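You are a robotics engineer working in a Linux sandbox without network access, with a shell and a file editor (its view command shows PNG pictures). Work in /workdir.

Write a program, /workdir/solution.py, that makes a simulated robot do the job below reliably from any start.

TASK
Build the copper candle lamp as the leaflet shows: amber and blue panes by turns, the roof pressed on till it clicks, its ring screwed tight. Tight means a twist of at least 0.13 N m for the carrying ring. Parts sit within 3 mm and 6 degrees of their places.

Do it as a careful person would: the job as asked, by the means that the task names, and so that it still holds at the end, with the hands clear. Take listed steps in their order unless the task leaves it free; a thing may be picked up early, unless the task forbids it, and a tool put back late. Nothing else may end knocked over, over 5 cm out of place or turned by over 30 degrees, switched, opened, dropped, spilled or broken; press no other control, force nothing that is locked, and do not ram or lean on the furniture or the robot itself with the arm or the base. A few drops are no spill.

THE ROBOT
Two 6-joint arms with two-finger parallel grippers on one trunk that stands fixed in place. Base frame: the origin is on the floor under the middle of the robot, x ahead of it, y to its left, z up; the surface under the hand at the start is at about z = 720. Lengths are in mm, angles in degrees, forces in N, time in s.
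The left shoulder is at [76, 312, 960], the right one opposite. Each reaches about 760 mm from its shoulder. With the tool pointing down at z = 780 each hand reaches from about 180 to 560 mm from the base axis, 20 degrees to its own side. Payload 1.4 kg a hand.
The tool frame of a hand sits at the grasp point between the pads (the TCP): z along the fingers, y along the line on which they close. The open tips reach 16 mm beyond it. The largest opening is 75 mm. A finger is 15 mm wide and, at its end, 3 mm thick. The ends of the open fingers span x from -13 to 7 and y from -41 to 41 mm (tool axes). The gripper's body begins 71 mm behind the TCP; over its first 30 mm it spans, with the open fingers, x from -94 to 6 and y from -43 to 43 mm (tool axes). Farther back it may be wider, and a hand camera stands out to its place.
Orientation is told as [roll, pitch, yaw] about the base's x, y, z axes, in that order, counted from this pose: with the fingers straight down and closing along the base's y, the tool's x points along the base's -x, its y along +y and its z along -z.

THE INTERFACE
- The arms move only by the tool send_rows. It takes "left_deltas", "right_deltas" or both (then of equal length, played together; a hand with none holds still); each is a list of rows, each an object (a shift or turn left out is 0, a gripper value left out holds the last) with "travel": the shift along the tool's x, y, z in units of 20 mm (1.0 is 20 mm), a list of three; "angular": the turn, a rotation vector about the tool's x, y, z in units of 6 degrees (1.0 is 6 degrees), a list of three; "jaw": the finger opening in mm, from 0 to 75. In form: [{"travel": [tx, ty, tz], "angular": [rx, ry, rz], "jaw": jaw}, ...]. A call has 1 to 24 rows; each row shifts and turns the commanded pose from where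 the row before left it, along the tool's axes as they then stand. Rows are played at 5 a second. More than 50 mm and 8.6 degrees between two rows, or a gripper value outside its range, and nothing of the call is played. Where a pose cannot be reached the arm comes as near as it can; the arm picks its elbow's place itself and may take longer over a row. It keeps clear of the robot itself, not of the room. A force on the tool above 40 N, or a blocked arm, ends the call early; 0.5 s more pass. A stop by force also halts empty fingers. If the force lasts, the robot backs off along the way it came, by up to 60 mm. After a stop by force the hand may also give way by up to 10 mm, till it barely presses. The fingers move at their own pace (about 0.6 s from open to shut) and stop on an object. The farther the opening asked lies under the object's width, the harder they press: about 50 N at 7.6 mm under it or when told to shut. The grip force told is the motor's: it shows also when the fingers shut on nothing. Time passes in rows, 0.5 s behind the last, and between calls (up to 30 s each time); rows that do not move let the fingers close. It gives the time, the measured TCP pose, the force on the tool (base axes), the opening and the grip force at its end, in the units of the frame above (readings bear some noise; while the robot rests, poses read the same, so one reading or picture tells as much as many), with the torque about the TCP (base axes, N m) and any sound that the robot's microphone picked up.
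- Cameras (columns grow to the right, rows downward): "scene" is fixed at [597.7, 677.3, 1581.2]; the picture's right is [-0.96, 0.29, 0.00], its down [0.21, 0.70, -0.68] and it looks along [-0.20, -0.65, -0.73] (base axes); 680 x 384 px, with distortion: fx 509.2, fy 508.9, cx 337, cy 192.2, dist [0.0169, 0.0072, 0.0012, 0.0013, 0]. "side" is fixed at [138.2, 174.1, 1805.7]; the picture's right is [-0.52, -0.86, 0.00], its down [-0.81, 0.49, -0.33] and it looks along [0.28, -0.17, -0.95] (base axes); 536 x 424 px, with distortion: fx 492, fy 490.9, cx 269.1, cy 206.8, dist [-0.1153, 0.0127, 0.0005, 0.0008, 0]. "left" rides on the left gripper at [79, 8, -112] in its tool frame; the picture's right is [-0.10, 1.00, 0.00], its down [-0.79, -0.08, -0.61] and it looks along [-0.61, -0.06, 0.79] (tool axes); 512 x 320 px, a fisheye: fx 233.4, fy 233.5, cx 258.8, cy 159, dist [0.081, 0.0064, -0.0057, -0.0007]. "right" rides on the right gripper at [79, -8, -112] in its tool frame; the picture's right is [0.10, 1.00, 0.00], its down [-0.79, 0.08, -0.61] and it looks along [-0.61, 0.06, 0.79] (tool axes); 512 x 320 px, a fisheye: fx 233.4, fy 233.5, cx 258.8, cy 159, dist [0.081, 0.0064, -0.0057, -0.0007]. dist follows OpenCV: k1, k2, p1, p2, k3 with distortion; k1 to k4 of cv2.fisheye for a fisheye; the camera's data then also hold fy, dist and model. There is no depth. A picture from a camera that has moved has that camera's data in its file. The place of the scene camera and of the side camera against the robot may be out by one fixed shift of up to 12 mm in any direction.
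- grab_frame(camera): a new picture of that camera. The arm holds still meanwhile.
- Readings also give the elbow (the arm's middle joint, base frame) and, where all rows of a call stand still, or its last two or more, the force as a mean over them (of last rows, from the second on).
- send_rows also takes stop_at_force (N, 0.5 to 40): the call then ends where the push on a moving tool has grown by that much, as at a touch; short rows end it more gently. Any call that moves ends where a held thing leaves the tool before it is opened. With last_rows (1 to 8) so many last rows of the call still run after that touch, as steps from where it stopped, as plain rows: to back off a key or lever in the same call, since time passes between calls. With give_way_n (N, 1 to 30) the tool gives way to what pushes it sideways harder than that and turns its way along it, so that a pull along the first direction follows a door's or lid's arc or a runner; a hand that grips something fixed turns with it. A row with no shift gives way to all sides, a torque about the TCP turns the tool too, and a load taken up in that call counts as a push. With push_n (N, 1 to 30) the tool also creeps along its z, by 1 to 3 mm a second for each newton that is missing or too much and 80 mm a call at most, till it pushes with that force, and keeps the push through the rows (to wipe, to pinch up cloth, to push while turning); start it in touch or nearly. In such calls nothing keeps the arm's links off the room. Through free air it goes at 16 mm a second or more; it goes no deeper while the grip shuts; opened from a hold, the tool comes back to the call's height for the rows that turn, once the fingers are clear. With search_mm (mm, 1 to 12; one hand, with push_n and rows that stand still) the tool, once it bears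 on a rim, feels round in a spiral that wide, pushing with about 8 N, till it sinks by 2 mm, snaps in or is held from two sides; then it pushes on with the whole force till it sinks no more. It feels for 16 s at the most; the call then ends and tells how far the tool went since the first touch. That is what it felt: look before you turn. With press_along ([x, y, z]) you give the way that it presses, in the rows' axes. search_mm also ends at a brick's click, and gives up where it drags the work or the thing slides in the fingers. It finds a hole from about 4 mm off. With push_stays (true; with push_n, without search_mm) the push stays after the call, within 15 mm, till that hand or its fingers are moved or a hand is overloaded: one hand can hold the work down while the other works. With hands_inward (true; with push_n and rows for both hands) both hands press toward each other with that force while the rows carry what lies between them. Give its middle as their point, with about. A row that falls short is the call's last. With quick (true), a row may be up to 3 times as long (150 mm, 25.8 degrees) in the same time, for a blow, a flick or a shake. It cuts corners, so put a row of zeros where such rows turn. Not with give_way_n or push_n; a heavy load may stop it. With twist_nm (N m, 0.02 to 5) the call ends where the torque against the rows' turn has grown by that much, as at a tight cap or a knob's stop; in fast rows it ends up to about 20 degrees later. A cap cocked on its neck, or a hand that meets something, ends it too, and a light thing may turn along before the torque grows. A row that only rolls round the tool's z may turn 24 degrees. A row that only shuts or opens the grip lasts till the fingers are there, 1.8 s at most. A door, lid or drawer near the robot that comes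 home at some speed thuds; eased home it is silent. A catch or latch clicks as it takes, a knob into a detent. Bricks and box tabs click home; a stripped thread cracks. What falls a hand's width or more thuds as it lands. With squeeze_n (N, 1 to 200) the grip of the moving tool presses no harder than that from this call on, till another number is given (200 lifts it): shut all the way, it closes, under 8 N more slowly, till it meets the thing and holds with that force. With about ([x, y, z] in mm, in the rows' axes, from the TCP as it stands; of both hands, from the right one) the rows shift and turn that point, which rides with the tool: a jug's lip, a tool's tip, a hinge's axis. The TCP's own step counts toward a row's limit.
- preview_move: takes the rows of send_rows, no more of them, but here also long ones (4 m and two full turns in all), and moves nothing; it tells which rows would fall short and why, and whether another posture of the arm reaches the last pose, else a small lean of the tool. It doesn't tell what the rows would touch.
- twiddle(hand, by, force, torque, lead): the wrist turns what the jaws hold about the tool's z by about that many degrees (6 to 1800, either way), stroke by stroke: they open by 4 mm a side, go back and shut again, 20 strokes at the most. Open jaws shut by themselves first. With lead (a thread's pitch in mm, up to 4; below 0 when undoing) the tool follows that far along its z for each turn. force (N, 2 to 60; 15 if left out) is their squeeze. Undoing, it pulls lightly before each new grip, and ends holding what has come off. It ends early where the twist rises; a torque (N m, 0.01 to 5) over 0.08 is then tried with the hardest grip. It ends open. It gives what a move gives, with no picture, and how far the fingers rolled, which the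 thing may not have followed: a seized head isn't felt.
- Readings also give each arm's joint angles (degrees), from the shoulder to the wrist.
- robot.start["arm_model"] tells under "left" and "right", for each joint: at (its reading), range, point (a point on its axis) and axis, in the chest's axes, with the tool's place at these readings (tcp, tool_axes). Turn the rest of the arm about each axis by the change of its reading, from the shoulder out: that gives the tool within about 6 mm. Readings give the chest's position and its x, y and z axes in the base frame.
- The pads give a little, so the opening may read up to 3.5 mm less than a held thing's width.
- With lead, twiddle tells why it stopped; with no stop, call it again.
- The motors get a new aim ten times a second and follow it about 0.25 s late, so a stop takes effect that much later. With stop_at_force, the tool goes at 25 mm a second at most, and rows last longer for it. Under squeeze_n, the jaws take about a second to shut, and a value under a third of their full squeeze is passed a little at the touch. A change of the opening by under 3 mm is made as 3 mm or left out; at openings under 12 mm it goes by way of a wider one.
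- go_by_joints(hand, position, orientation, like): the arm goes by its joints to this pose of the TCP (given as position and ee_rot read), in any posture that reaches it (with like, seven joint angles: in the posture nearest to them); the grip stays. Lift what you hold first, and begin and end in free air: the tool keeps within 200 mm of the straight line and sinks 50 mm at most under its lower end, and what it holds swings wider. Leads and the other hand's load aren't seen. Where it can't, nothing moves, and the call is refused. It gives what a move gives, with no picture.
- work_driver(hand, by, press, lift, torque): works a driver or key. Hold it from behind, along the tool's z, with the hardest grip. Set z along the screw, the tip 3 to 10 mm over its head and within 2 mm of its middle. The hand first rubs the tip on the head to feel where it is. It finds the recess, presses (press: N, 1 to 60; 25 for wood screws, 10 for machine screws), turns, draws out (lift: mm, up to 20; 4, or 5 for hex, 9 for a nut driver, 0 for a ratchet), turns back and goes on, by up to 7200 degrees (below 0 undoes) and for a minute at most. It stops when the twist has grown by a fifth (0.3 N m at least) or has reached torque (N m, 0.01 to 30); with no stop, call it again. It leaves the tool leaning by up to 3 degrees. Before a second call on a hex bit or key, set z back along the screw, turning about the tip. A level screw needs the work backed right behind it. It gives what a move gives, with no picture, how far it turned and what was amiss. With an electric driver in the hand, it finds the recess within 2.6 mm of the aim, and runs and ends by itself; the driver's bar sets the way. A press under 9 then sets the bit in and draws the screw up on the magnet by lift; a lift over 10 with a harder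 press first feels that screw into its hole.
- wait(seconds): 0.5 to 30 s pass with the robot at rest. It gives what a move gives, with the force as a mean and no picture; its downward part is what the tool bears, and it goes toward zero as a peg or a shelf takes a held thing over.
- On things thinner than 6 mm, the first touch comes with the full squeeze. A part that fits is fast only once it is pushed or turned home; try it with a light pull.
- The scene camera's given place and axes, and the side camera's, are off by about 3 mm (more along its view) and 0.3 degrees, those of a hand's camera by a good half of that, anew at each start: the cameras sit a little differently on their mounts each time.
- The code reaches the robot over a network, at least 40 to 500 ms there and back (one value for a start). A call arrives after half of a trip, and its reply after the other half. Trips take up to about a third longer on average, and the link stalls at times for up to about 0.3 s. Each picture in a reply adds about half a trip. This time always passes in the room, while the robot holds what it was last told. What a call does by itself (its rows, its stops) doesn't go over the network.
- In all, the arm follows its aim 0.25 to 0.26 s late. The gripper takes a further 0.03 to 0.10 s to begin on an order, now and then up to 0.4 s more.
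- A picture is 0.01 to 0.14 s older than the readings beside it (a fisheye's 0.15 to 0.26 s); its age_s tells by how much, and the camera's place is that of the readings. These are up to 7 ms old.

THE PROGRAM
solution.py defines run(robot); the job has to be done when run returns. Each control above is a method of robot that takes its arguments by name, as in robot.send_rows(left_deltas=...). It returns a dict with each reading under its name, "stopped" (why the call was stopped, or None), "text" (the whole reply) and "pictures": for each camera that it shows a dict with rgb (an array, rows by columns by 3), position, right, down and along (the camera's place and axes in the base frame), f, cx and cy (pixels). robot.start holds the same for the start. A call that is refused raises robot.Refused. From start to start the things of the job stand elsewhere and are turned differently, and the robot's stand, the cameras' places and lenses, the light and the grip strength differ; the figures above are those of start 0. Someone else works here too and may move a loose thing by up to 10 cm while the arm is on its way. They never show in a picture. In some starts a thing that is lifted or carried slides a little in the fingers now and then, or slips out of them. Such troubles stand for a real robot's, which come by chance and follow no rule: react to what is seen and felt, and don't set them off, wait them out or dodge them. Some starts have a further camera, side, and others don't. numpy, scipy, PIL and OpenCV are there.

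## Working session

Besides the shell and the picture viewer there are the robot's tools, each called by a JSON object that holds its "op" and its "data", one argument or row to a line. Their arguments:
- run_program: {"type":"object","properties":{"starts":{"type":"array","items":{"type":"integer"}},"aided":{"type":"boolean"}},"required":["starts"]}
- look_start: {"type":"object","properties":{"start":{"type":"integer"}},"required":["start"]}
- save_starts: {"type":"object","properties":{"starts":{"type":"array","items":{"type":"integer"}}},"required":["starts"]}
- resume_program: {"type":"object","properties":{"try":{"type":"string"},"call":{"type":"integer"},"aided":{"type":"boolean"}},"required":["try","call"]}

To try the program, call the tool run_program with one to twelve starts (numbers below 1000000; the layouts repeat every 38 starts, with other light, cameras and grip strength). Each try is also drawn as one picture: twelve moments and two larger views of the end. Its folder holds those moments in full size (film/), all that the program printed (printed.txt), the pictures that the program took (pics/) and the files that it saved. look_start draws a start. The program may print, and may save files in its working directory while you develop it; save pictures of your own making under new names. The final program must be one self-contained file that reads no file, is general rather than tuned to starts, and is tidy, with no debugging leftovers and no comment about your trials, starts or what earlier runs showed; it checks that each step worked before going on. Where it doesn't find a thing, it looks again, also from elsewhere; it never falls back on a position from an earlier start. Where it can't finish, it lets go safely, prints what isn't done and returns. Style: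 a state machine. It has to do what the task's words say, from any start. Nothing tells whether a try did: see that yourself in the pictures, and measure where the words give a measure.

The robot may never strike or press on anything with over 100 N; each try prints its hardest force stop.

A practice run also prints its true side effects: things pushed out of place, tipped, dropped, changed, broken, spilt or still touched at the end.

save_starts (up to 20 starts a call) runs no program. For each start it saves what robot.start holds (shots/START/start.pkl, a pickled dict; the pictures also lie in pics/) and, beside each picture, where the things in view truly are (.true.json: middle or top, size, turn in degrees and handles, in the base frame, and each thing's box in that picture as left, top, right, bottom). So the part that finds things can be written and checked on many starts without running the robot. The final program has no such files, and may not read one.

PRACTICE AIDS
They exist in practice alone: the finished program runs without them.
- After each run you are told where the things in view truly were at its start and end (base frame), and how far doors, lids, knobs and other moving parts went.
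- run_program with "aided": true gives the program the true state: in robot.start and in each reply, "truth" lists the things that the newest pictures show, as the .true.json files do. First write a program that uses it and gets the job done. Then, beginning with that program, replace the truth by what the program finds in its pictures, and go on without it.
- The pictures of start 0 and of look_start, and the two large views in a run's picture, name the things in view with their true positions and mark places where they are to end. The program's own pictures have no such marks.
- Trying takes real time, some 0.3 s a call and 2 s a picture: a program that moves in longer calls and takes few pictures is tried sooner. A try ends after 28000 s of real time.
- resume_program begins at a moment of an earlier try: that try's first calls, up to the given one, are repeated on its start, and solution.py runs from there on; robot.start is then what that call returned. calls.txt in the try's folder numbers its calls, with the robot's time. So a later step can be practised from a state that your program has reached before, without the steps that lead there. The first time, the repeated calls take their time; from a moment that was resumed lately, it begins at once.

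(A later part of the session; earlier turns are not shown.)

```bash
cd /workdir; cat src/g_work.py
```

```text
# ---------------------------------------------------------------- handling the parts

TIGHT = 0.25
CLICK = "snap"
WIGGLE = [(0, 0), (0, 2), (-1, 3), (1, 4), (-1.5, 5), (1.5, 6), (0, 6)]


def untwisted(shape, where, like):
    """For a round part, the same pose turned about its own axis to be nearest to another."""
    if shape not in (HOLDER, CANDLE):
        return where
    return where @ turn(z=bearing((inverse(where) @ like)[:3, 0]))


class Worker:
    """Carries the plans out, by sight and feel."""

    def __init__(self, job):
        self.scout, self.planner, self.things, self.sounds = job.scout, job.planner, job.room.things, job.sounds

    @property
    def frame(self):
        return self.things["frame"]

    # -- picking up and letting go

    def check_place(self, arm, name, again=False):
        """Sights a thing that the hand is making for; tells how far that moved its record."""
        thing, before = self.things[name], self.things[name].pose
        self.scout.sight(arm.look(), name, again=again)
        thing.pose = untwisted(thing.shape, thing.pose, before)
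        return gap(before, thing.pose)[0]

    def close_in(self, arm, name, grip, tolerance):
        """Moves the hand, by sight, to a pose given in a thing's frame."""
        thing = self.things[name]
        arm.nudge(thing.pose @ grip @ inverse(arm.pose))
        for _ in range(3):
            if self.check_place(arm, name, again=True) > 12:
                raise Lost(name)
            if np.linalg.norm((inverse(arm.pose) @ thing.pose @ grip)[:3, 3] * [0.7, 1, 0.6]) < tolerance:
                return
            arm.nudge(thing.pose @ grip @ inverse(arm.pose))

    def grasp(self, arm, name, grip):
        thing = self.things[name]
        handling = handling_of(thing)
        arm.other.park()
        arm.jaws(handling.gape)
        if thing.askew:
            self.scout.look_over(arm, name)
        arm.travel(thing.pose @ grip @ STANDOFF)
        self.check_place(arm, name, again=thing.askew)
        self.close_in(arm, name, grip @ shift(z=-22), 3)
        self.close_in(arm, name, grip, 1.8)
        if handling.dip:
            arm.glide(arm.aim @ shift(z=handling.dip), speed=20, rest=1)
        if not arm.close_on(handling):
            raise Lost(name)

    def pick(self, arm, name, grip):
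        self.grasp(arm, name, grip)
        thing = self.things.pop(name)
        arm.hold(name, thing.pose)
        arm.glide(shift(z=handling_of(thing).lift) @ arm.aim, rest=1)
        self.scout.sight_held(arm.look(), arm, JUST_GRIPPED)

    def hand_over(self, giver, meeting, grip):
        taker, handling = giver.other, HANDLING[giver.held.shape]
        taker.jaws(handling.gape)
        giver.travel(meeting)
        taker.travel(giver.held.pose @ grip @ STANDOFF)
        for back in (22, 0, 0):
            self.scout.sight_held(taker.look(), giver, FROM_OTHER_HAND)
            taker.nudge(giver.held.pose @ grip @ shift(z=-back) @ inverse(taker.pose))
        if not taker.close_on(handling):
            raise Trouble(f"the {taker.side} hand did not get hold of the {giver.held_name}")
        where = giver.held.pose
        taker.hold(giver.held_name, where if where[:3, 2] @ taker.pose[:3, 2] < 0 else where @ PANE_FLIP)
        giver.release(14)
        giver.glide(giver.aim @ STANDOFF, rest=1)
        self.scout.sight_held(giver.look(), taker, FROM_OTHER_HAND)

    def let_go(self, arm, place, parent=None):
        """Opens the fingers, draws the hand back and records the part at a place."""
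        self.things[arm.held_name] = Thing(arm.held.shape, place, parent)
        arm.release()
        arm.glide(shift(z=30) @ arm.aim, rest=1)

    def set_down(self, arm, where):
        arm.travel(shift(z=30) @ where @ inverse(arm.held.place))
        arm.nudge(shift(z=-2) @ where @ inverse(arm.held.pose))
        self.let_go(arm, where)

    def put_aside(self, arm):
        """Sets the held part down on a free spot of the table, the way it is nearest to resting, or a pane in the rack."""
        name, rack = arm.held_name, self.things["rack"]
        slots = [slot @ turn(z=yaw) for slot in self.scout.free_slots(name) for yaw in (0, 180)] if name in RACK_SLOTS else []
        where = self.planner.free_place(arm, settled(arm.held.shape, arm.held.pose), [rack.pose @ slot for slot in slots])
        if where is None:
            raise Trouble(f"there is no place for the {name}")
        self.set_down(arm, where)
        return name

    def inspect(self, arm):
        """Looks at the held part anew, with the bare table behind it; tells whether it may go on in this grip."""
        lowest = apply(arm.held.pose, arm.held.shape.hull)[:, 2].min()
        where = self.planner.free_place(arm, shift(z=TABLE + 60 - lowest) @ arm.held.pose)
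        if where is None:
            return True
        arm.travel(where @ inverse(arm.held.place))
        return self.scout.sight_held(arm.look(), arm, JUST_GRIPPED).match > 0.5 and arm.held.shape is not CANDLE

    def slide_frame(self, arm, grip, spot):
        self.grasp(arm, "frame", grip)
        handling, hand = HANDLING[FRAME], inverse(self.frame.pose) @ arm.aim
        way = [shift(z=handling.lift) @ between(self.frame.pose, spot, share) for share in np.linspace(0, 1, 5)] + [spot]
        stopped = arm.glide(*[where @ hand for where in way], speed=50, spin=15, rest=1)
        self.frame.pose = arm.aim @ inverse(hand)
        arm.release(20)
        arm.glide(shift(z=30) @ arm.aim, rest=1)
        if stopped:
            raise Lost("frame")
        self.scout.sight(arm.look(), "frame")

    def back_off(self, arm):
        """Lifts a hand, and what it holds, clear of the work."""
        arm.resume()
        height = 40
        if not arm.held:
            arm.release(12)
        elif np.linalg.norm((arm.held.centre - self.frame.centre)[:2]) < 100:
            lowest = apply(arm.held.pose, arm.held.shape.hull)[:, 2].min()
            height = max(TABLE + self.frame.shape.height + 25 - lowest, 10)
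        heights = [z for z in np.linspace(0, height, 9)[1:] if arm.margin(shift(z=z) @ arm.pose) > 0]
        if heights and not arm.parked:
            arm.glide(shift(z=heights[-1]) @ arm.aim, rest=1)

    # -- putting in

    def watch(self, arm, part=True, frame=True, again=True):
        """Sights the held part and the frame in one picture; the roof hides the frame from its own hand."""
        observed = arm.held.shape is ROOF
        view = (arm.other if observed else arm).look()
        if part and self.scout.sight_held(view, arm, FROM_OTHER_HAND if observed else UNMOVED).match < 0.2:
            raise Trouble(f"the {arm.held_name} does not show as it was held")
        if frame:
            self.scout.sight(view, "frame", again=again)
        if arm.held.shape is CANDLE:
            self.scout.sight_across(view, arm)
            self.scout.sight_cup(view)

    def offset(self, arm, place):
        return (inverse(self.frame.pose) @ arm.held.pose)[:3, 3] - place[:3, 3]

    def align(self, arm, place, tolerance, **watched):
        """Brings the held part to a place in the lamp, by sight; only the first move may go down."""
        for attempt in range(6):
            goal = untwisted(arm.held.shape, self.frame.pose @ place, arm.held.pose)
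            too_high = max(arm.held.pose[2, 3] - goal[2, 3], 0) if attempt else 0
            arm.nudge(shift(z=too_high) @ goal @ inverse(arm.held.pose))
            self.watch(arm, **watched)
            if np.linalg.norm(self.offset(arm, place)[:2]) < tolerance:
                return

    @staticmethod
    def post_observer(arm, target, leans):
        """Sets the other hand where its camera sees a point from the side."""
        observer, across = arm.other, arm.pose[:3, 1]

        def merit(tool):
            sight = target - apply(tool, observer.eye)
            square = abs(unit(sight) @ across) + unit(sight)[2] - abs(unit(sight) @ tool[:3, 1]) / 3
            return square - np.linalg.norm(sight) / 300 + min(observer.margin(tool), 20) / 100

        spots = [tool for distance in (220, 260, 310, 370)
                 for tool in observer.viewpoints(target, distance, leans, (-0.5, -0.25, 0, 0.25, 0.5))]
        observer.travel(*sorted(spots, key=merit, reverse=True)[:12:2])

    def carry(self, arm, seats):
        """Takes the held part to above the best of its seats; returns that seat."""
        handling, grip = HANDLING[arm.held.shape], inverse(arm.held.place)
        rate = self.planner.rate_place(arm, arm.held_name)
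        seat = max(seats, key=lambda seat: rate(grip, seat))
        if rate(grip, seat) <= 0:
            raise Awkward(f"the {arm.held_name} can't be put in as it is held")
        arm.other.park()
        arm.travel(shift(z=handling.hover) @ self.frame.pose @ seat @ grip)
        return seat

    def fit_inside(self, arm, seat):
        """Lowers the holder or the candle between the posts and presses it into its seat, if need be nearer or farther."""
        handling = HANDLING[arm.held.shape]
        self.watch(arm, part=False, again=False)
        self.align(arm, shift(z=handling.hover) @ seat, 3, part=False)
        to_camera = unit((inverse(self.frame.pose) @ arm.pose)[:3, 0] * [1, 1, 0])
        for nearer, feel in ((0.3, {}), (1.8, {}), (-1.3, {}), (0.8, {"search_mm": 3})):
            for height, tolerance in ((22, 2.5), (6, 1.0)):
                self.align(arm, shift(*nearer * to_camera + (handling.entry + height) * UP) @ seat, tolerance, part=False)
            arm.press(6, rows=10, **feel)
            self.watch(arm, part=False)
            if np.all(np.abs(self.offset(arm, seat)) < [8, 8, handling.entry / 3 + 1]):
                return self.let_go(arm, seat, self.frame)
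            self.correct_depth(arm, handling.entry - self.offset(arm, seat)[2])
            arm.lift_off()
        raise Trouble(f"the {arm.held_name} does not go into its seat")

    @staticmethod
    def correct_depth(arm, higher):
        """Brings a held part's record to the height of what it has touched, along the line of sight, where it is least sure."""
        sight = arm.held.pose[:3, 3] - apply(arm.pose, arm.eye)
        if 2.5 < abs(higher) < 12:
            arm.held.pose = shift(*sight * higher / sight[2]) @ arm.held.pose

    def probe_grooves(self, arm, seat, way):
        """Moves a pane by (aside, depth) steps, counted from the posts' tops; tells whether it has followed them in."""
        entry, across = HANDLING[arm.held.shape].entry, arm.held.pose[:3, 1]
        height = self.offset(arm, seat)[2] - entry
        arm.glide(*[shift(*(aside * across - (height + depth) * UP)) @ arm.aim for aside, depth in way], speed=15, rest=2)
        self.watch(arm)
        beside, _, height = inverse(seat)[:3, :3] @ self.offset(arm, seat)
        return abs(beside) < 3 and entry - height > 0.75 * way[-1][1] - 2

    def fit_pane(self, arm, seat):
        """Finds the grooves with the pane's lower corners, lowers it as far as the fingers allow and lets it slide home."""
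        name, handling = arm.held_name, HANDLING[arm.held.shape]
        self.watch(arm, again=False)
        for beside in (0, 0, 1.2, -1.2, 0, 0):
            self.align(arm, shift(z=handling.entry + 5) @ seat @ shift(x=beside), 1.0)
            start = arm.aim
            if all(self.probe_grooves(arm, seat, way) for way in (WIGGLE, [(0, 15)])):
                break
            arm.glide(start, shift(z=18) @ start, speed=30, rest=1)
            self.watch(arm)
        else:
            raise Trouble(f"the {name} does not find its grooves")
        lowest = drop_height(arm.held.shape, seat @ inverse(arm.held.place))
        for height in (lowest / 2 + 47, lowest):
            arm.nudge(self.frame.pose @ shift(z=height) @ seat @ inverse(arm.held.pose))
            if self.offset(arm, seat)[2] > height + 10:
                raise Trouble(f"the {name} does not run down its grooves")
        self.let_go(arm, seat, self.frame)
        if not self.scout.shows_seated(arm.look(), self.things[name]):
            raise Lost(name)

    def fit_roof(self, arm, seat):
        """Lowers the roof until its skirt goes over the posts."""
        handling = HANDLING[ROOF]
        self.post_observer(arm, apply(self.frame.pose, seat[:3, 3]), (35, 45, 55))
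        self.watch(arm, again=False)
        for _ in range(4):
            self.align(arm, shift(z=handling.entry + 14) @ seat, 2)
            self.align(arm, shift(z=handling.entry + 4) @ seat, 1.2, frame=False)
            arm.press(5, search_mm=4)
            self.watch(arm, frame=False)
            if self.offset(arm, seat)[2] < 5:
                break
            arm.lift_off()
        else:
            raise Trouble("the roof does not go over the posts")
        self.let_go(arm, seat, self.frame)
        self.frame.shape = ROOFED_FRAME
        del self.things["roof"]

    def press_roof(self, arm, grip):
        """Presses on the knob, harder and harder, until the roof clicks; else takes the roof off again."""
        self.grasp(arm, "frame", grip)
        start = arm.aim
        for _ in range(20):
            force = np.array(arm.reading("force"))
            if CLICK in self.sounds or force[2] > 34:
                break
            arm.glide(shift(*0.5 * force[:2], -2.5) @ arm.aim, rest=2)
        arm.glide(start, speed=30, rest=1)
        if CLICK not in self.sounds:
            self.frame.shape = FRAME
            arm.hold("roof", self.frame.pose @ shift(z=ROOF_SEAT))
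            raise Trouble("the roof does not click")
        arm.release(20)
        arm.glide(shift(z=40) @ arm.aim, rest=1)
        self.scout.sight(arm.look(), "frame")

    # -- the ring

    def measure_ring(self, arm):
        """Takes the held ring's place over the stud from the side, and the lamp's from the hand's own camera."""
        view = arm.other.look()
        self.scout.sight_held(view, arm, FROM_OTHER_HAND)
        self.scout.sight(view, "frame")
        seen = inverse(self.frame.pose) @ arm.held.pose
        view = arm.look()
        self.scout.sight(view, "frame")
        place = inverse(arm.pose) @ self.frame.pose @ seen
        lean = np.degrees(np.arctan2(place[0, 2], place[2, 2]))
        arm.held.place = shift(place[0, 3], 0, place[2, 3]) @ turn(y=lean) @ turn(z=0 if place[1, 1] > 0 else 180)
        self.scout.sight_across(view, arm)

    def fit_ring(self, arm, seat):
        """Sets the ring on the stud and gives it its first turn."""
        handling = HANDLING[RING]
        self.post_observer(arm, apply(self.frame.pose, seat[:3, 3]), (15, 25, 35, 45))
        self.measure_ring(arm)
        for feel in ({}, {"search_mm": 3}, {"search_mm": 3}, {"search_mm": 4}):
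            self.align(arm, shift(z=handling.entry + 10) @ seat, 2)
            self.measure_ring(arm)
            self.align(arm, shift(z=handling.entry + 3) @ seat, 1.0)
            arm.press(4, rows=8, **feel)
            place = self.scout.ring_on_stud(arm.look(), arm.held.pose)
            if place is not None and place[2, 3] < THREAD_START + 1.5:
                break
            arm.lift_off(18)
        else:
            raise Trouble("the ring does not go on the stud")
        arm.other.park()
        self.things["ring"] = Thing(RING, place, self.frame)
        arm.held = arm.held_name = None
        self.turn_ring(arm, handling, FIRST_STROKE)

    def check_ring(self, arm, turned=0):
        if not self.scout.sight_ring(arm.look(), turned):
            raise Lost("ring")

    def grip_ring(self, arm, handling, grip):
        ring = self.things["ring"]
        arm.other.park()
        arm.jaws(handling.gape)
        arm.travel(shift(z=handling.lift) @ ring.pose @ grip)
        for _ in range(2):
            self.check_ring(arm)
            if gap(ring.pose @ grip, arm.pose)[1] > 20:
                raise Trouble("the ring is not turned as it was")
            arm.nudge(ring.pose @ grip @ inverse(arm.pose))
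        if not arm.close_on(handling):
            raise Trouble("the fingers did not close on the ring")

    def turn_ring(self, arm, handling, angle):
        """Gives the ring a stroke; tells whether it is snug, as it resists, and tight, as it takes the whole lamp along."""
        ring, yaw = self.things["ring"], bearing(self.frame.pose[:3, 0])
        gone = arm.twist(ring.pose[:3, 3], angle, 5, twist_nm=0.2)
        snug = bool(arm.job.reply["stopped"])
        if gone < angle - 10 and handling is not RING_BY_RIM:
            gone += arm.twist(ring.pose[:3, 3], min(25, angle - gone), 2.5)
        torque = arm.reading("ft_torque")[2]
        ring.place = ring.place @ turn(z=-gone)
        arm.jaws(handling.gape)
        arm.glide(shift(z=handling.lift) @ arm.aim, rest=1)
        self.check_ring(arm, min(gone, 44))
        taken_along = 8 < (yaw - bearing(self.frame.pose[:3, 0])) % 60 < 52
        return snug, handling is not RING_BY_RIM and torque > TIGHT and taken_along and ring.place[2, 3] < THREAD_START - 1
```

```bash
cd /workdir; cat src/h_job.py; cat src/d_motion.py | sed -n 1,120p
```

```text
# ---------------------------------------------------------------- the job

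ORDER = ("holder", "candle", *RACK_SLOTS, "roof", "ring")
MOST_SETBACKS, MOST_MOVES, MOST_STROKES = 6, 3, 40


class Job:
    """The state machine: each state is a method that returns the next one."""

    def __init__(self, robot):
        self.robot, self.reply, self.sounds = robot, robot.start, set()
        self.calibration, self.room = Calibration(robot.start), Room()
        self.things = self.room.things
        self.arms = {side: Arm(self, side) for side in SHOULDER}
        self.scout, self.planner = Scout(self), Planner(self)
        self.worker = Worker(self)
        self.left, self.plan, self.trouble = list(ORDER), Plan(), None
        self.surveyed = self.snug = self.tight = False
        self.setbacks = self.moves = self.strokes = 0

    def run(self):
        state = self.survey
        while state:
            try:
                state = state()
            except (Trouble, self.robot.Refused) as trouble:
                print("Setback:", trouble)
                self.trouble = trouble
                self.setbacks += 1
                for arm in self.arms.values():
                    arm.mishaps += [] if arm.parked else [arm.aim]
                state = self.report if state == self.withdraw else self.recover if self.setbacks <= MOST_SETBACKS else self.withdraw

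    @property
    def holding(self):
        return next((arm for arm in self.arms.values() if arm.held), None)

    def survey(self):
        self.scout.survey()
        self.surveyed = True
        return self.choose

    def choose(self):
        """Plans the next part, and first makes things handier if that is needed."""
        if not self.left:
            return self.screw
        if self.left[0] == "roof" and self.things["frame"].shape is ROOFED_FRAME:
            return self.press_roof
        self.plan = self.planner.part(self.left)
        if self.plan.rating < HANDY and self.moves < MOST_MOVES:
            plan = self.planner.sliding(self.left)
            plan = best_of([plan, self.planner.moving(self.left)]) if plan.rating < HANDY / 2 else plan
            if plan.rating > 1.5 * self.plan.rating + 0.02:
                self.plan = plan
                return self.slide_frame if plan.name == "frame" else self.move_part
        if self.plan.arm is None:
            raise Trouble(f"no hand can put the {self.left[0]} in")
        return self.pick

    def slide_frame(self):
        self.worker.slide_frame(self.plan.arm, self.plan.grip, self.plan.spot)
        self.moves += 1
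        return self.choose

    def move_part(self):
        self.worker.pick(self.plan.arm, self.plan.name, self.plan.grip)
        self.worker.set_down(self.plan.arm, self.plan.spot)
        self.moves += 1
        return self.choose

    def pick(self):
        self.worker.pick(self.plan.arm, self.plan.name, self.plan.grip)
        return self.hand_over if self.plan.meeting else self.put_in

    def hand_over(self):
        self.worker.hand_over(self.plan.arm, *self.plan.meeting)
        return self.put_in

    def put_in(self):
        arm, worker = self.holding, self.worker
        fit = {HOLDER: worker.fit_inside, CANDLE: worker.fit_inside, ROOF: worker.fit_roof, RING: worker.fit_ring}
        self.sounds.clear()
        fit.get(arm.held.shape, worker.fit_pane)(arm, worker.carry(arm, self.plan.seats))
        return self.press_roof if self.left[0] == "roof" else self.next_part

    def press_roof(self):
        self.plan = self.planner.pressing()
        self.worker.press_roof(self.plan.arm, self.plan.grip)
        return self.next_part

    def next_part(self):
        self.left.remove(self.plan.name)
        self.note_progress()
        return self.choose

    def note_progress(self):
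        self.setbacks = self.moves = 0
        for arm in self.arms.values():
            arm.mishaps.clear()

    def screw(self):
        self.strokes += 1
        if self.strokes > MOST_STROKES:
            return self.withdraw
        arm, handling, grip, angle = self.planner.stroke(self.snug)
        self.worker.grip_ring(arm, handling, grip)
        self.snug, self.tight = self.worker.turn_ring(arm, handling, angle)
        self.note_progress()
        return self.withdraw if self.tight else self.screw

    def recover(self):
        """Gets the hands clear, finds again what has gone astray, and takes the work up where it stands."""
        self.reply = self.robot.wait(seconds=1)
        for arm in self.arms.values():
            arm.check_hold()
        for arm in self.arms.values():
            self.worker.back_off(arm)
        if not self.surveyed:
            return self.survey
        if isinstance(self.trouble, Lost):
            self.room.missing.add(self.trouble.name)
        for name in sorted(self.room.missing):
            self.scout.search(name)
            self.room.missing.remove(name)
        mounted = {name for name, thing in self.things.items() if thing.parent is self.things["frame"]}
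        if self.left and self.plan.name in mounted & set(self.left):
            return self.next_part
        self.left = self.left or ([] if "ring" in mounted else ["ring"])
        arm = self.holding
        if arm and self.plan.seats and not isinstance(self.trouble, Awkward) and self.worker.inspect(arm):
            return self.hand_over if self.plan.meeting and arm is self.plan.arm else self.put_in
        if arm:
            self.scout.search(self.worker.put_aside(arm))
        return self.choose

    def withdraw(self):
        """Lets go safely and takes the hands clear."""
        for arm in self.arms.values():
            self.worker.back_off(arm)
            if arm.held:
                self.worker.put_aside(arm)
            arm.park()
        return self.report

    def report(self):
        undone = [f"the {name} is not put in" for name in self.left] + ([] if self.tight else ["the ring is not screwed tight"])
        print("Not done: " + "; ".join(undone) if undone else "The lamp is built.")


def run(robot):
    Job(robot).run()
# ---------------------------------------------------------------- keeping clear

FINGER_EDGE = [(16, -8), (8, -15), (0, -22), (-10, -30), (-20, -40), (-30, -52), (-40, -70), (-50, -94)]
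FINGER = np.array([(x, y, z) for z, back in FINGER_EDGE for y in (0, 3 + 0.28 * (16 - z))
                   for x in np.linspace(back, 6, int((6 - back) / 11) + 2)])
HAND_BODY = np.vstack([np.c_[lattice(np.linspace(-78, -10, 4), np.linspace(-30, 30, 4), (-80,)), np.full(16, 18)],
                       [(-44, 0, -115, 32), (-44, 0, -145, 32), (10, 0, -110, 22), (45, 0, -115, 22),
                        (80, -10, -120, 24), (80, 10, -120, 24)]])
PAD, TIP = np.array([-3.0, 0.0, 7.0]), np.array([-1.0, 0.0, 16.0])
OPEN = 75.0
TRAIL = 2.0
WRIST_GUARD = 27.0
TRUNK = [block((-500, 160), (-450, 450), (850, 895)), block((-500, 130), (-450, 450), (0, 895))]
BODY_GUARD = [block((-500, 176), (-450, 450), (850, 900))] + [cylinder(70, 900, 1040, x, y) for x, y, _ in SHOULDER.values()]


def hand_spheres(tool, opening, load=None):
    """Centres and radii of spheres that cover a hand and its load."""
    finger = FINGER + [0, opening / 2, 0]
    bare = np.vstack([finger, finger * [1, -1, 1]] + ([apply(load.place, load.shape.hull)] if load else []))
    return apply(tool, np.vstack([HAND_BODY[:, :3], bare])), np.r_[HAND_BODY[:, 3], np.zeros(len(bare))]


def spheres_apart(one, other):
    """The gap between two sets of spheres; all but the fingers are to keep some room to spare."""
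    sizes = one[1][:, None] + other[1]
    return (cdist(one[0], other[0]) - sizes - 12 * (sizes > 0)).min()


def solids_gauge(groups):
    """A function that gives each point's distance to the nearest of some (pose, solids) groups."""
    frames = np.array([inverse(where) for where, solids in groups for _ in solids])
    solids = np.vstack([solids for _, solids in groups])
    turns, shifts = frames[:, :3, :3].transpose(0, 2, 1), frames[:, None, :3, 3]
    return lambda points: solid_distances(points @ turns + shifts, solids).min(0)


def settled(shape, where):
    """The nearest pose in which a shape rests on the table."""
    rests = [rest @ turn(z=yaw) for rest, _ in shape.rests for yaw in (0, 180)]
    rest = max(rests, key=lambda rest: rest[2, :3] @ where[2, :3])
    turned = (where @ inverse(rest))[:2, :2]
    level = turn(z=np.degrees(np.arctan2(turned[1, 0] - turned[0, 1], turned.trace()))) @ rest
    return shift(*(apply(where, shape.centre) - apply(level, shape.centre))[:2], TABLE) @ level


class Thing:
    """A shape at a place, which counts from the thing that it sits in, if any."""

    def __init__(self, shape, place, parent=None):
        self.shape, self.place, self.parent = shape, place, parent

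    @property
    def pose(self):
        return self.parent.pose @ self.place if self.parent else self.place

    @pose.setter
    def pose(self, where):
        self.place = inverse(self.parent.pose) @ where if self.parent else where

    @property
    def centre(self):
        return apply(self.pose, self.shape.centre)

    @property
    def askew(self):
        """A pane that stands in no slot may have come to rest in any way."""
        return self.shape in PANE.values() and self.parent is None

    @property
    def lying(self):
        return self.askew or tilt(self.pose) > 45


class Room:
    """What is known to stand on the table, and the bounds of the space that is known to be free."""

    def __init__(self):
        self.things, self.missing = {}, set()
        self.right, self.left, self.front, self.back = -305.0, 400.0, 360.0, 560.0
        self.top = TABLE + POST_TOP + 10

    def add(self, name, thing):
        """Records a thing; the table is free round it."""
        self.things[name], outline = thing, apply(thing.pose, thing.shape.hull)
        self.right = min(self.right, thing.centre[1] - 85, outline[:, 1].min() - 15)
        self.left = max(self.left, outline[:, 1].max() + 80)
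        self.back = max(self.back, outline[:, 0].max())

    def gauge(self, ignore=()):
        """A function that gives each point's distances to the nearest bound and to the nearest thing."""
        sides = [block((170, 2000), (-2000, self.right), (0, 2000)), block((180, 2000), (self.left, 2000), (0, TABLE + 160))]
        table = [] if "table" in ignore else [block((170, 2000), (-2000, 2000), (0, self.top))]
        leaflet = shift(self.back, 0, TABLE) @ turn(y=33), [block((0, 500), (-2000, 2000), (-50, 340))]
        things = [(thing.pose, thing.shape.solids) for name, thing in self.things.items() if name not in ignore]
        gauges = solids_gauge([(np.eye(4), sides + table), leaflet]), solids_gauge([(np.eye(4), TRUNK), *things])
        return lambda points: np.array([distances(points) for distances in gauges])


class Arm:
    """One arm, commanded in calibrated poses.

    The first joint has play: play is how far its motor stands ahead of the arm, lead how far it is aimed ahead.
    mishaps are the poses at which something went wrong lately.
    """

    def __init__(self, job, side):
        self.job, self.side = job, side
        self.held = self.held_name = self.held_width = None
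        self.play = self.lead = 0.0
        self.aim_joints, self.mishaps = self.joints, []

    def reading(self, name):
        return self.job.reply[f"{self.side}_{name}"]

    @property
    def joints(self):
        joints = solve_joints(self.side, read_pose(self.job.reply, self.side))
        joints[0] -= self.play
        return joints
```

```bash
cd /workdir; sed -n 120,371p src/d_motion.py
```

```text
        return joints

    @property
    def pose(self):
        return self.job.calibration.tool(self.side, self.joints)

    @property
    def aim(self):
        return self.job.calibration.tool(self.side, self.aim_joints)

    @property
    def other(self):
        return self.job.arms["left" if self.side == "right" else "right"]

    def joints_for(self, tool):
        return self.job.calibration.joints_for(self.side, tool)

    def margin(self, *tools):
        return min(joint_margin(self.joints_for(tool)) for tool in tools)

    def spheres(self, joints, opening, load=None):
        """Centres and radii of spheres that cover the arm, its hand and the load."""
        links, tool = arm_chain(self.side, joints + self.job.calibration.errors(self.side)[:6] + sag(joints))
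        links = np.vstack([np.linspace(links[0], links[1], 5)[2:], np.linspace(links[1], links[2], 8)[1:], links[3:]])
        centres, radii = hand_spheres(tool, opening, load)
        return np.vstack([links, centres]), np.r_[np.full(len(links), 34.0), radii]

    def gauge(self, opening=None, load=None, ignore=(), alone=False):
        """A function that gives the free space to the bounds, the things and the robot at given joint angles.

        Alone, the other arm is parked.
        The robot keeps its wrists well apart and its hands off its body, so these count with more room.
        """
        opening = self.reading("opening") if opening is None else opening
        distances, guard, other = self.job.room.gauge(ignore), solids_gauge([(np.eye(4), BODY_GUARD)]), self.other
        centres, radii = other.spheres(other.joints_for(other.parking) if alone else other.joints, OPEN, other.held)
        keep = (radii > 0) | (np.arange(len(radii)) % 5 == 0)
        centres, radii = centres[keep], radii[keep]
        hand, hand_sizes = hand_spheres(np.eye(4), opening)

        def free_space(joints):
            points, sizes = self.spheres(joints, opening, load)
            to_arm = cdist(points, centres) - radii - sizes[:, None] - 15
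            to_wrists = to_arm - WRIST_GUARD * (radii > 30) - WRIST_GUARD * (sizes > 30)[:, None]
            to_body = guard(apply(forward(self.side, joints), hand)) - hand_sizes
            return np.r_[(distances(points) - sizes).min(1), min(to_arm.min(), max(min(to_wrists.min(), to_body.min()), 0))]
        return free_space

    def shuns(self, tool):
        """How near a pose is to that of a mishap, from 0 to 1."""
        return max((ramp(sum(gap(tool, mishap)), 45, 15) for mishap in self.mishaps), default=0)

    # -- moving

    def resume(self):
        """Lets the next move count from where the arm is instead of where it was aimed."""
        self.aim_joints, self.lead = self.joints, self.play

    def follow(self, path, **options):
        """Plays a list of joint angles, one row each; returns why it stopped, if it did."""
        for first in range(0, len(path), 24):
            motors = [self.aim_joints + np.eye(6)[0] * self.lead]
            for joints in path[first:first + 24]:
                if abs(joints[0] - self.aim_joints[0]) > 0.01:
                    self.lead = np.copysign(HEADING_PLAY, joints[0] - self.aim_joints[0])
                self.aim_joints = joints
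                motors.append(joints + np.eye(6)[0] * self.lead)
            tools = [forward(self.side, joints) for joints in motors]
            steps = [inverse(a) @ b for a, b in zip(tools, tools[1:])]
            rows = [{"travel": list(step[:3, 3] / 20), "angular": list(turn_vector(step) / 6)} for step in steps]
            stopped = self.send(rows, [joints[0] for joints in motors], **options)
            if stopped:
                return stopped
        return None

    def send(self, rows, headings=(), **options):
        heading, self.play = self.joints[0], 0.0
        self.job.reply = self.job.robot.send_rows(**{self.side + "_deltas": rows}, **options)
        self.job.sounds.update(re.findall("[a-z]+", self.job.reply.get("heard") or ""))
        stopped = self.job.reply["stopped"] or next((key for key in self.job.reply if "out of reach" in key), None)
        motor = self.joints[0]
        for passed in [] if stopped else [each for each in headings if abs(each - motor) > 0.5]:
            heading = np.clip(heading, passed - HEADING_PLAY, passed + HEADING_PLAY)
        self.play = np.clip(motor - heading, -HEADING_PLAY, HEADING_PLAY)
        if stopped:
            self.resume()
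            self.other.resume()
        self.check_hold()
        return stopped

    def glide(self, *goals, speed=60.0, spin=25.0, rest=0, **options):
        """Moves on straight lines from the last aim through the goals."""
        path, last = [], self.aim
        for goal in goals:
            length, angle = gap(last, goal)
            count = int(np.ceil(max(5 * length / speed, 5 * angle / spin, 1)))
            path += [self.joints_for(between(last, goal, (k + 1) / count)) for k in range(count)]
            last = goal
        if min(joint_margin(joints) for joints in path) < min(0, joint_margin(self.aim_joints)) - 1.5:
            raise Trouble(f"the {self.side} arm can't reach along its line")
        return self.follow(path + path[-1:] * rest, **options)

    def stretch(self, a, b, step, angle):
        """Joint angles from a to b, with the hand's points at most a step apart."""
        ends = [forward(self.side, a + share * (b - a)) for share in np.linspace(0, 1, 7)]
        length, turned = np.max([gap(p, q) for p, q in zip(ends, ends[1:])], axis=0) * 6.3
        count = int(np.ceil(max(length / step, turned / angle, 1)))
        return [a + (b - a) * (k + 1) / count for k in range(count)]

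    def route(self, goal, free_space, wanted):
        """Corner points (joint angles) of a free way to the goal: straight, or up and over; None if there is none."""
        start, end = self.joints, self.joints_for(goal)
        ends = [(forward(self.side, joints), free_space(joints) - 1.5) for joints in (start, end)]
        shunned, verdicts = max(0.3, self.shuns(self.pose), self.shuns(goal)) + 0.1, {}

        def free(joints):
            tool = forward(self.side, joints)
            needed = np.min([room + 0.1 * max(sum(gap(tool, at)) - 15, 0) for at, room in ends], axis=0)
            return np.all(free_space(joints) >= np.minimum(needed, wanted)) and self.shuns(tool) < shunned

        def passable(a, b):
            key = (tuple(a), tuple(b))
            if key not in verdicts:
                steps = self.stretch(a, b, 10, 4)
                verdicts[key] = all(free(joints) for joints in steps[::4] + steps)
            return verdicts[key]

        def corners(joints):
            tool = forward(self.side, joints)
            inward = unit((SHOULDER[self.side] - tool[:3, 3]) * [1, 1, 0])
            moves = [up * UP + back * inward + aside * np.cross(UP, inward) for up in (30, 70, 120, 180, 240)
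                     for back in (0, 40, 90, 150) for aside in (0, -70, 70)]
            found = [solve_joints(self.side, shift(*move) @ tool) for move in moves]
            return [joints] + [each for each in found if joint_margin(each) > 1.5]

        def length(way):
            return sum(np.linalg.norm((b - a) * [1, 1, 1, 0.5, 0.5, 0.3]) + 3 * np.any(a != b) for a, b in zip(way, way[1:]))

        if passable(start, end):
            return [start, end]
        ways = sorted(([start, a, b, end] for a in corners(start) for b in corners(end)), key=length)
        neutral = np.array([-25.0 * np.sign(SHOULDER[self.side][1]), 0, 85, 70, 0, 0])
        ways = ways[:600] + [[start, a, neutral, b, end] for _, a, b, _ in ways[:600]]
        for way in ways:
            legs = list(zip(way, way[1:]))
            if all(passable(a, b) for a, b in legs[:1] + legs[:0:-1]):
                return way
        return None

    def travel(self, *goals):
        """Goes to the first of some poses to which there is a free way."""
        free_space = self.gauge(load=self.held)
        way = next(filter(None, (self.route(goal, free_space, wanted) for wanted in (22, 10) for goal in goals)), None)
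        if way is None:
            raise Trouble(f"the {self.side} arm finds no free way")
        step, angle = (22, 6) if self.held else (32, 7.5)
        path = [joints for a, b in zip(way, way[1:]) for joints in self.stretch(a, b, step, angle)]
        self.resume()
        if self.follow(path + path[-1:]):
            raise Trouble(f"the {self.side} arm was stopped on its way")

    @property
    def parking(self):
        """Where the hand is out of the other's way, as far out as the room allows."""
        at = np.array([290, 370 if self.side == "left" else max(self.job.room.right + 80, -350), 1030])
        return tool_pose(at, bearing(at - SHOULDER[self.side]), 10)

    @property
    def parked(self):
        return gap(self.pose, self.parking)[0] < 25

    def park(self):
        if not self.parked:
            self.travel(self.parking)

    def press(self, force, rows=2, **options):
        """Pushes straight down; with search_mm it feels round for the way in."""
        self.send([{}] * rows, push_n=force, press_along=list(-self.pose[2, :3]), **options)
        self.resume()

    def lift_off(self, height=25):
        """Rises from what the hand has pressed on; only in free air does it show where the arm is aimed."""
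        self.glide(shift(z=height) @ self.aim, rest=1)
        self.resume()

    def nudge(self, move, speed=45.0):
        """Makes a move (base frame); a short one counts from the aim, which friction holds a little off the hand."""
        short = max(gap(move @ self.pose, self.pose)[0], gap(self.aim, self.pose)[0]) < 10
        goal = between(self.aim, move @ self.aim, 0.7) if short else shift(z=-TRAIL) @ move @ self.pose
        if self.glide(goal, speed=speed, rest=2):
            raise Trouble(f"the {self.side} arm was stopped")

    def twist(self, axis, angle, step, **options):
        """Turns clockwise about an upright axis while pressing lightly down; tells how far it went."""
        self.resume()
        start = self.pose
        path = [self.joints_for(turn_about(axis, (0, 0, -each)) @ start) for each in np.arange(step, angle + 0.1, step)]
        self.follow(path, push_n=4, press_along=list(-start[2, :3]), **options)
        self.resume()
        return -turn_vector(self.pose @ inverse(start))[2]

    # -- gripping

    def jaws(self, opening, squeeze=200):
        self.send([{"jaw": float(opening)}], squeeze_n=squeeze)
        return self.reading("opening")

    def close_on(self, handling):
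        """Shuts the fingers; tells whether they stopped at the part's width."""
        return -min(5, handling.width / 2) < self.jaws(0, handling.squeeze) - handling.width < 3

    def hold(self, name, where):
        """Records a part as held; the fingers have brought its axis to their middle."""
        place = inverse(self.pose) @ where
        on_axis = apply(place, apply(inverse(place), PAD) * UP)
        self.held = Thing(SHAPES[name], shift(y=-on_axis[1]) @ place, self)
        self.held_name, self.held_width = name, self.reading("opening")

    def release(self, by=10):
        self.held = self.held_name = None
        self.jaws(min(self.reading("opening") + by, OPEN))
        self.resume()

    def check_hold(self):
        """Notices a part that has left the fingers, and records it as missing below the hand."""
        if self.held and self.reading("opening") < max(self.held_width - 6, self.held_width / 2):
            name, room = self.held_name, self.job.room
            room.things[name] = Thing(self.held.shape, settled(self.held.shape, self.held.pose))
            room.missing.add(name)
            self.held = self.held_name = None
            raise Trouble(f"the {name} has slipped out of the fingers")

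    # -- looking

    def look(self):
        picture = self.job.robot.grab_frame(camera=self.side)["pictures"][self.side]
        return View(self.side, picture, self.job.calibration, self.play)

    @property
    def eye(self):
        """The camera's place in the tool's frame."""
        return self.job.calibration.mount(self.side)[:3, 3]

    def viewpoints(self, target, distance, leans=(0, 10, 20, 30, 40), asides=(0,)):
        """Free poses from which the camera sees a point past the fingertips, in the picture's middle or aside."""
        free_space, line = self.gauge(load=self.held), bearing(target - SHOULDER[self.side])
        tools = [tool_pose(target, line + yaw, lean) @ shift(*-self.eye - distance * unit(np.array([-0.35, aside, 0.937])))
                 for yaw, lean, aside in itertools.product(range(-90, 91, 15), leans, asides)]
        return [tool for tool in tools
                if self.margin(tool) > 3 and free_space(self.joints_for(tool)).min() > 20 and not self.shuns(tool)]
```

```bash
cd /workdir; cat replay.py cases.py dev_full.py dev_resume.py fn.sh; cat tmp/replay.txt; ls runs/046_start107 | head -30
```

```text
"""replay.py RUN : replays a logged run through the code it ran with and stores each sight()/sight_held() case -> runs/RUN/cases.pkl"""
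import sys,os,copy,builtins
from dbg import *
class Refused(Exception): pass
class Replay:
    Refused=Refused
    def __init__(s,run): s.log=pickle.load(open(f'/workdir/runs/{run}/log.pkl','rb')); s.start=s.log[0][2]; s.n=0
    def __getattr__(s,name):
        def call(**k):
            s.n+=1
            if s.n>=len(s.log) or s.log[s.n][0]!=name: raise EOFError(s.n)
            return s.log[s.n][2]
        return call
def key(shape):
    for k,v in {**SHAPES,'roofed':ROOFED_FRAME}.items():
        if v is shape: return k
if __name__=='__main__':
    run=sys.argv[1]; r=Replay(run); j=Job(r); cases=[]; L.print=lambda *a: None
    def rec(kind,view,name,**k):
        cases.append(dict(kind=kind,n=r.n,name=name,side=view.side,joints=view.joints.copy(),state=j.calibration.state.copy(),
            things={k:(key(t.shape),t.pose,next((p for p,q in j.things.items() if q is t.parent),None)) for k,t in j.things.items()},
            held={s:(a.held_name,a.held.pose,a.pose) for s,a in j.arms.items() if a.held},**k))
    g=Scout.sight
    def sight(s,view,name,turned=0,again=False): rec('sight',view,name,turned=turned,again=again); return g(s,view,name,turned,again)
    Scout.sight=sight
    h=Scout.sight_held
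    def sight_held(s,view,arm,spread=UNMOVED): rec('held',view,arm.held_name,arm=arm.side,spread=spread); return h(s,view,arm,spread)
    Scout.sight_held=sight_held
    try: j.run()
    except (EOFError,KeyError) as e: print('ended',repr(e))
    pickle.dump(cases,open(f'/workdir/runs/{run}/cases.pkl','wb')); print(run,r.n,len(cases))
from dbg import *
from replay import Replay
def cases(run,kind=None):
    r=Replay(run); j=Job(r); S={**SHAPES,'roofed':ROOFED_FRAME}
    for c in pickle.load(open(f'/workdir/runs/{run}/cases.pkl','rb')):
        if kind and c['kind']!=kind: continue
        j.calibration.state=c['state']; j.things.clear()
        for k,(sh,T,par) in c['things'].items(): j.things[k]=Thing(S[sh],T)
        for k,(sh,T,par) in c['things'].items():
            if par: j.things[k].parent=j.things[par]; j.things[k].place=inverse(c['things'][par][1])@T
        for s,a in j.arms.items():
            a.held=Thing(SHAPES[c['held'][s][0]],c['held'][s][1]) if s in c['held'] else None
        v=View(c['side'],r.log[c['n']][2]['pictures'][c['side']],j.calibration); v.joints=c['joints']
        yield j,v,c
import sys; sys.path.insert(0,'/workdir')
from proxy import *
def run(robot): guarded(robot,lambda p: Job(p).run())
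import sys; sys.path.insert(0,'/workdir')
from proxy import *
def main(p):
    path,*opts=open('/workdir/resume.txt').read().split()
    job,name=restore('/workdir/runs/'+path)
    job.__dict__.setdefault('snug',False); job.scout.room=job.room
    stop=[o for o in opts if o.isdigit()]
    for o in opts:
        if o.startswith('lost:'):
            job.reply=p.start; job.setbacks=0; job.trouble=Lost(o[5:]); name='recover'
            for a in job.arms.values():
                if a.held: job.things[a.held_name]=Thing(a.held.shape,shift(*eval(opts[-1]),TABLE))
                a.held=a.held_name=None; a.mishaps.clear(); a.resume()
    first=getattr(job,name)
    job.survey=lambda: (job.__dict__.pop('survey'), first())[1]
    if stop:
        n=len(job.left)-int(stop[0]); g=Job.choose
        Job.choose=lambda j: j.withdraw if len(j.left)<=n else g(j)
    job.run()
def run(robot): guarded(robot,main)
r(){ awk -F'[][]' -v a=$2 -v b=$3 '$2>=a && $2<=b' /workdir/runs/$1/log.txt | grep -E "${4:-.}" | cut -c1-${5:-200}; }
046_start102 573 226
046_start103 603 254
calls.txt
film
film.png
log.pkl
log.txt
pics
printed.txt
snap_recover107.pkl
snap_recover161.pkl
snap_recover217.pkl
snap_recover272.pkl
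snap_recover326.pkl
snap_recover53.pkl
solution.py
tiles.pkl
```

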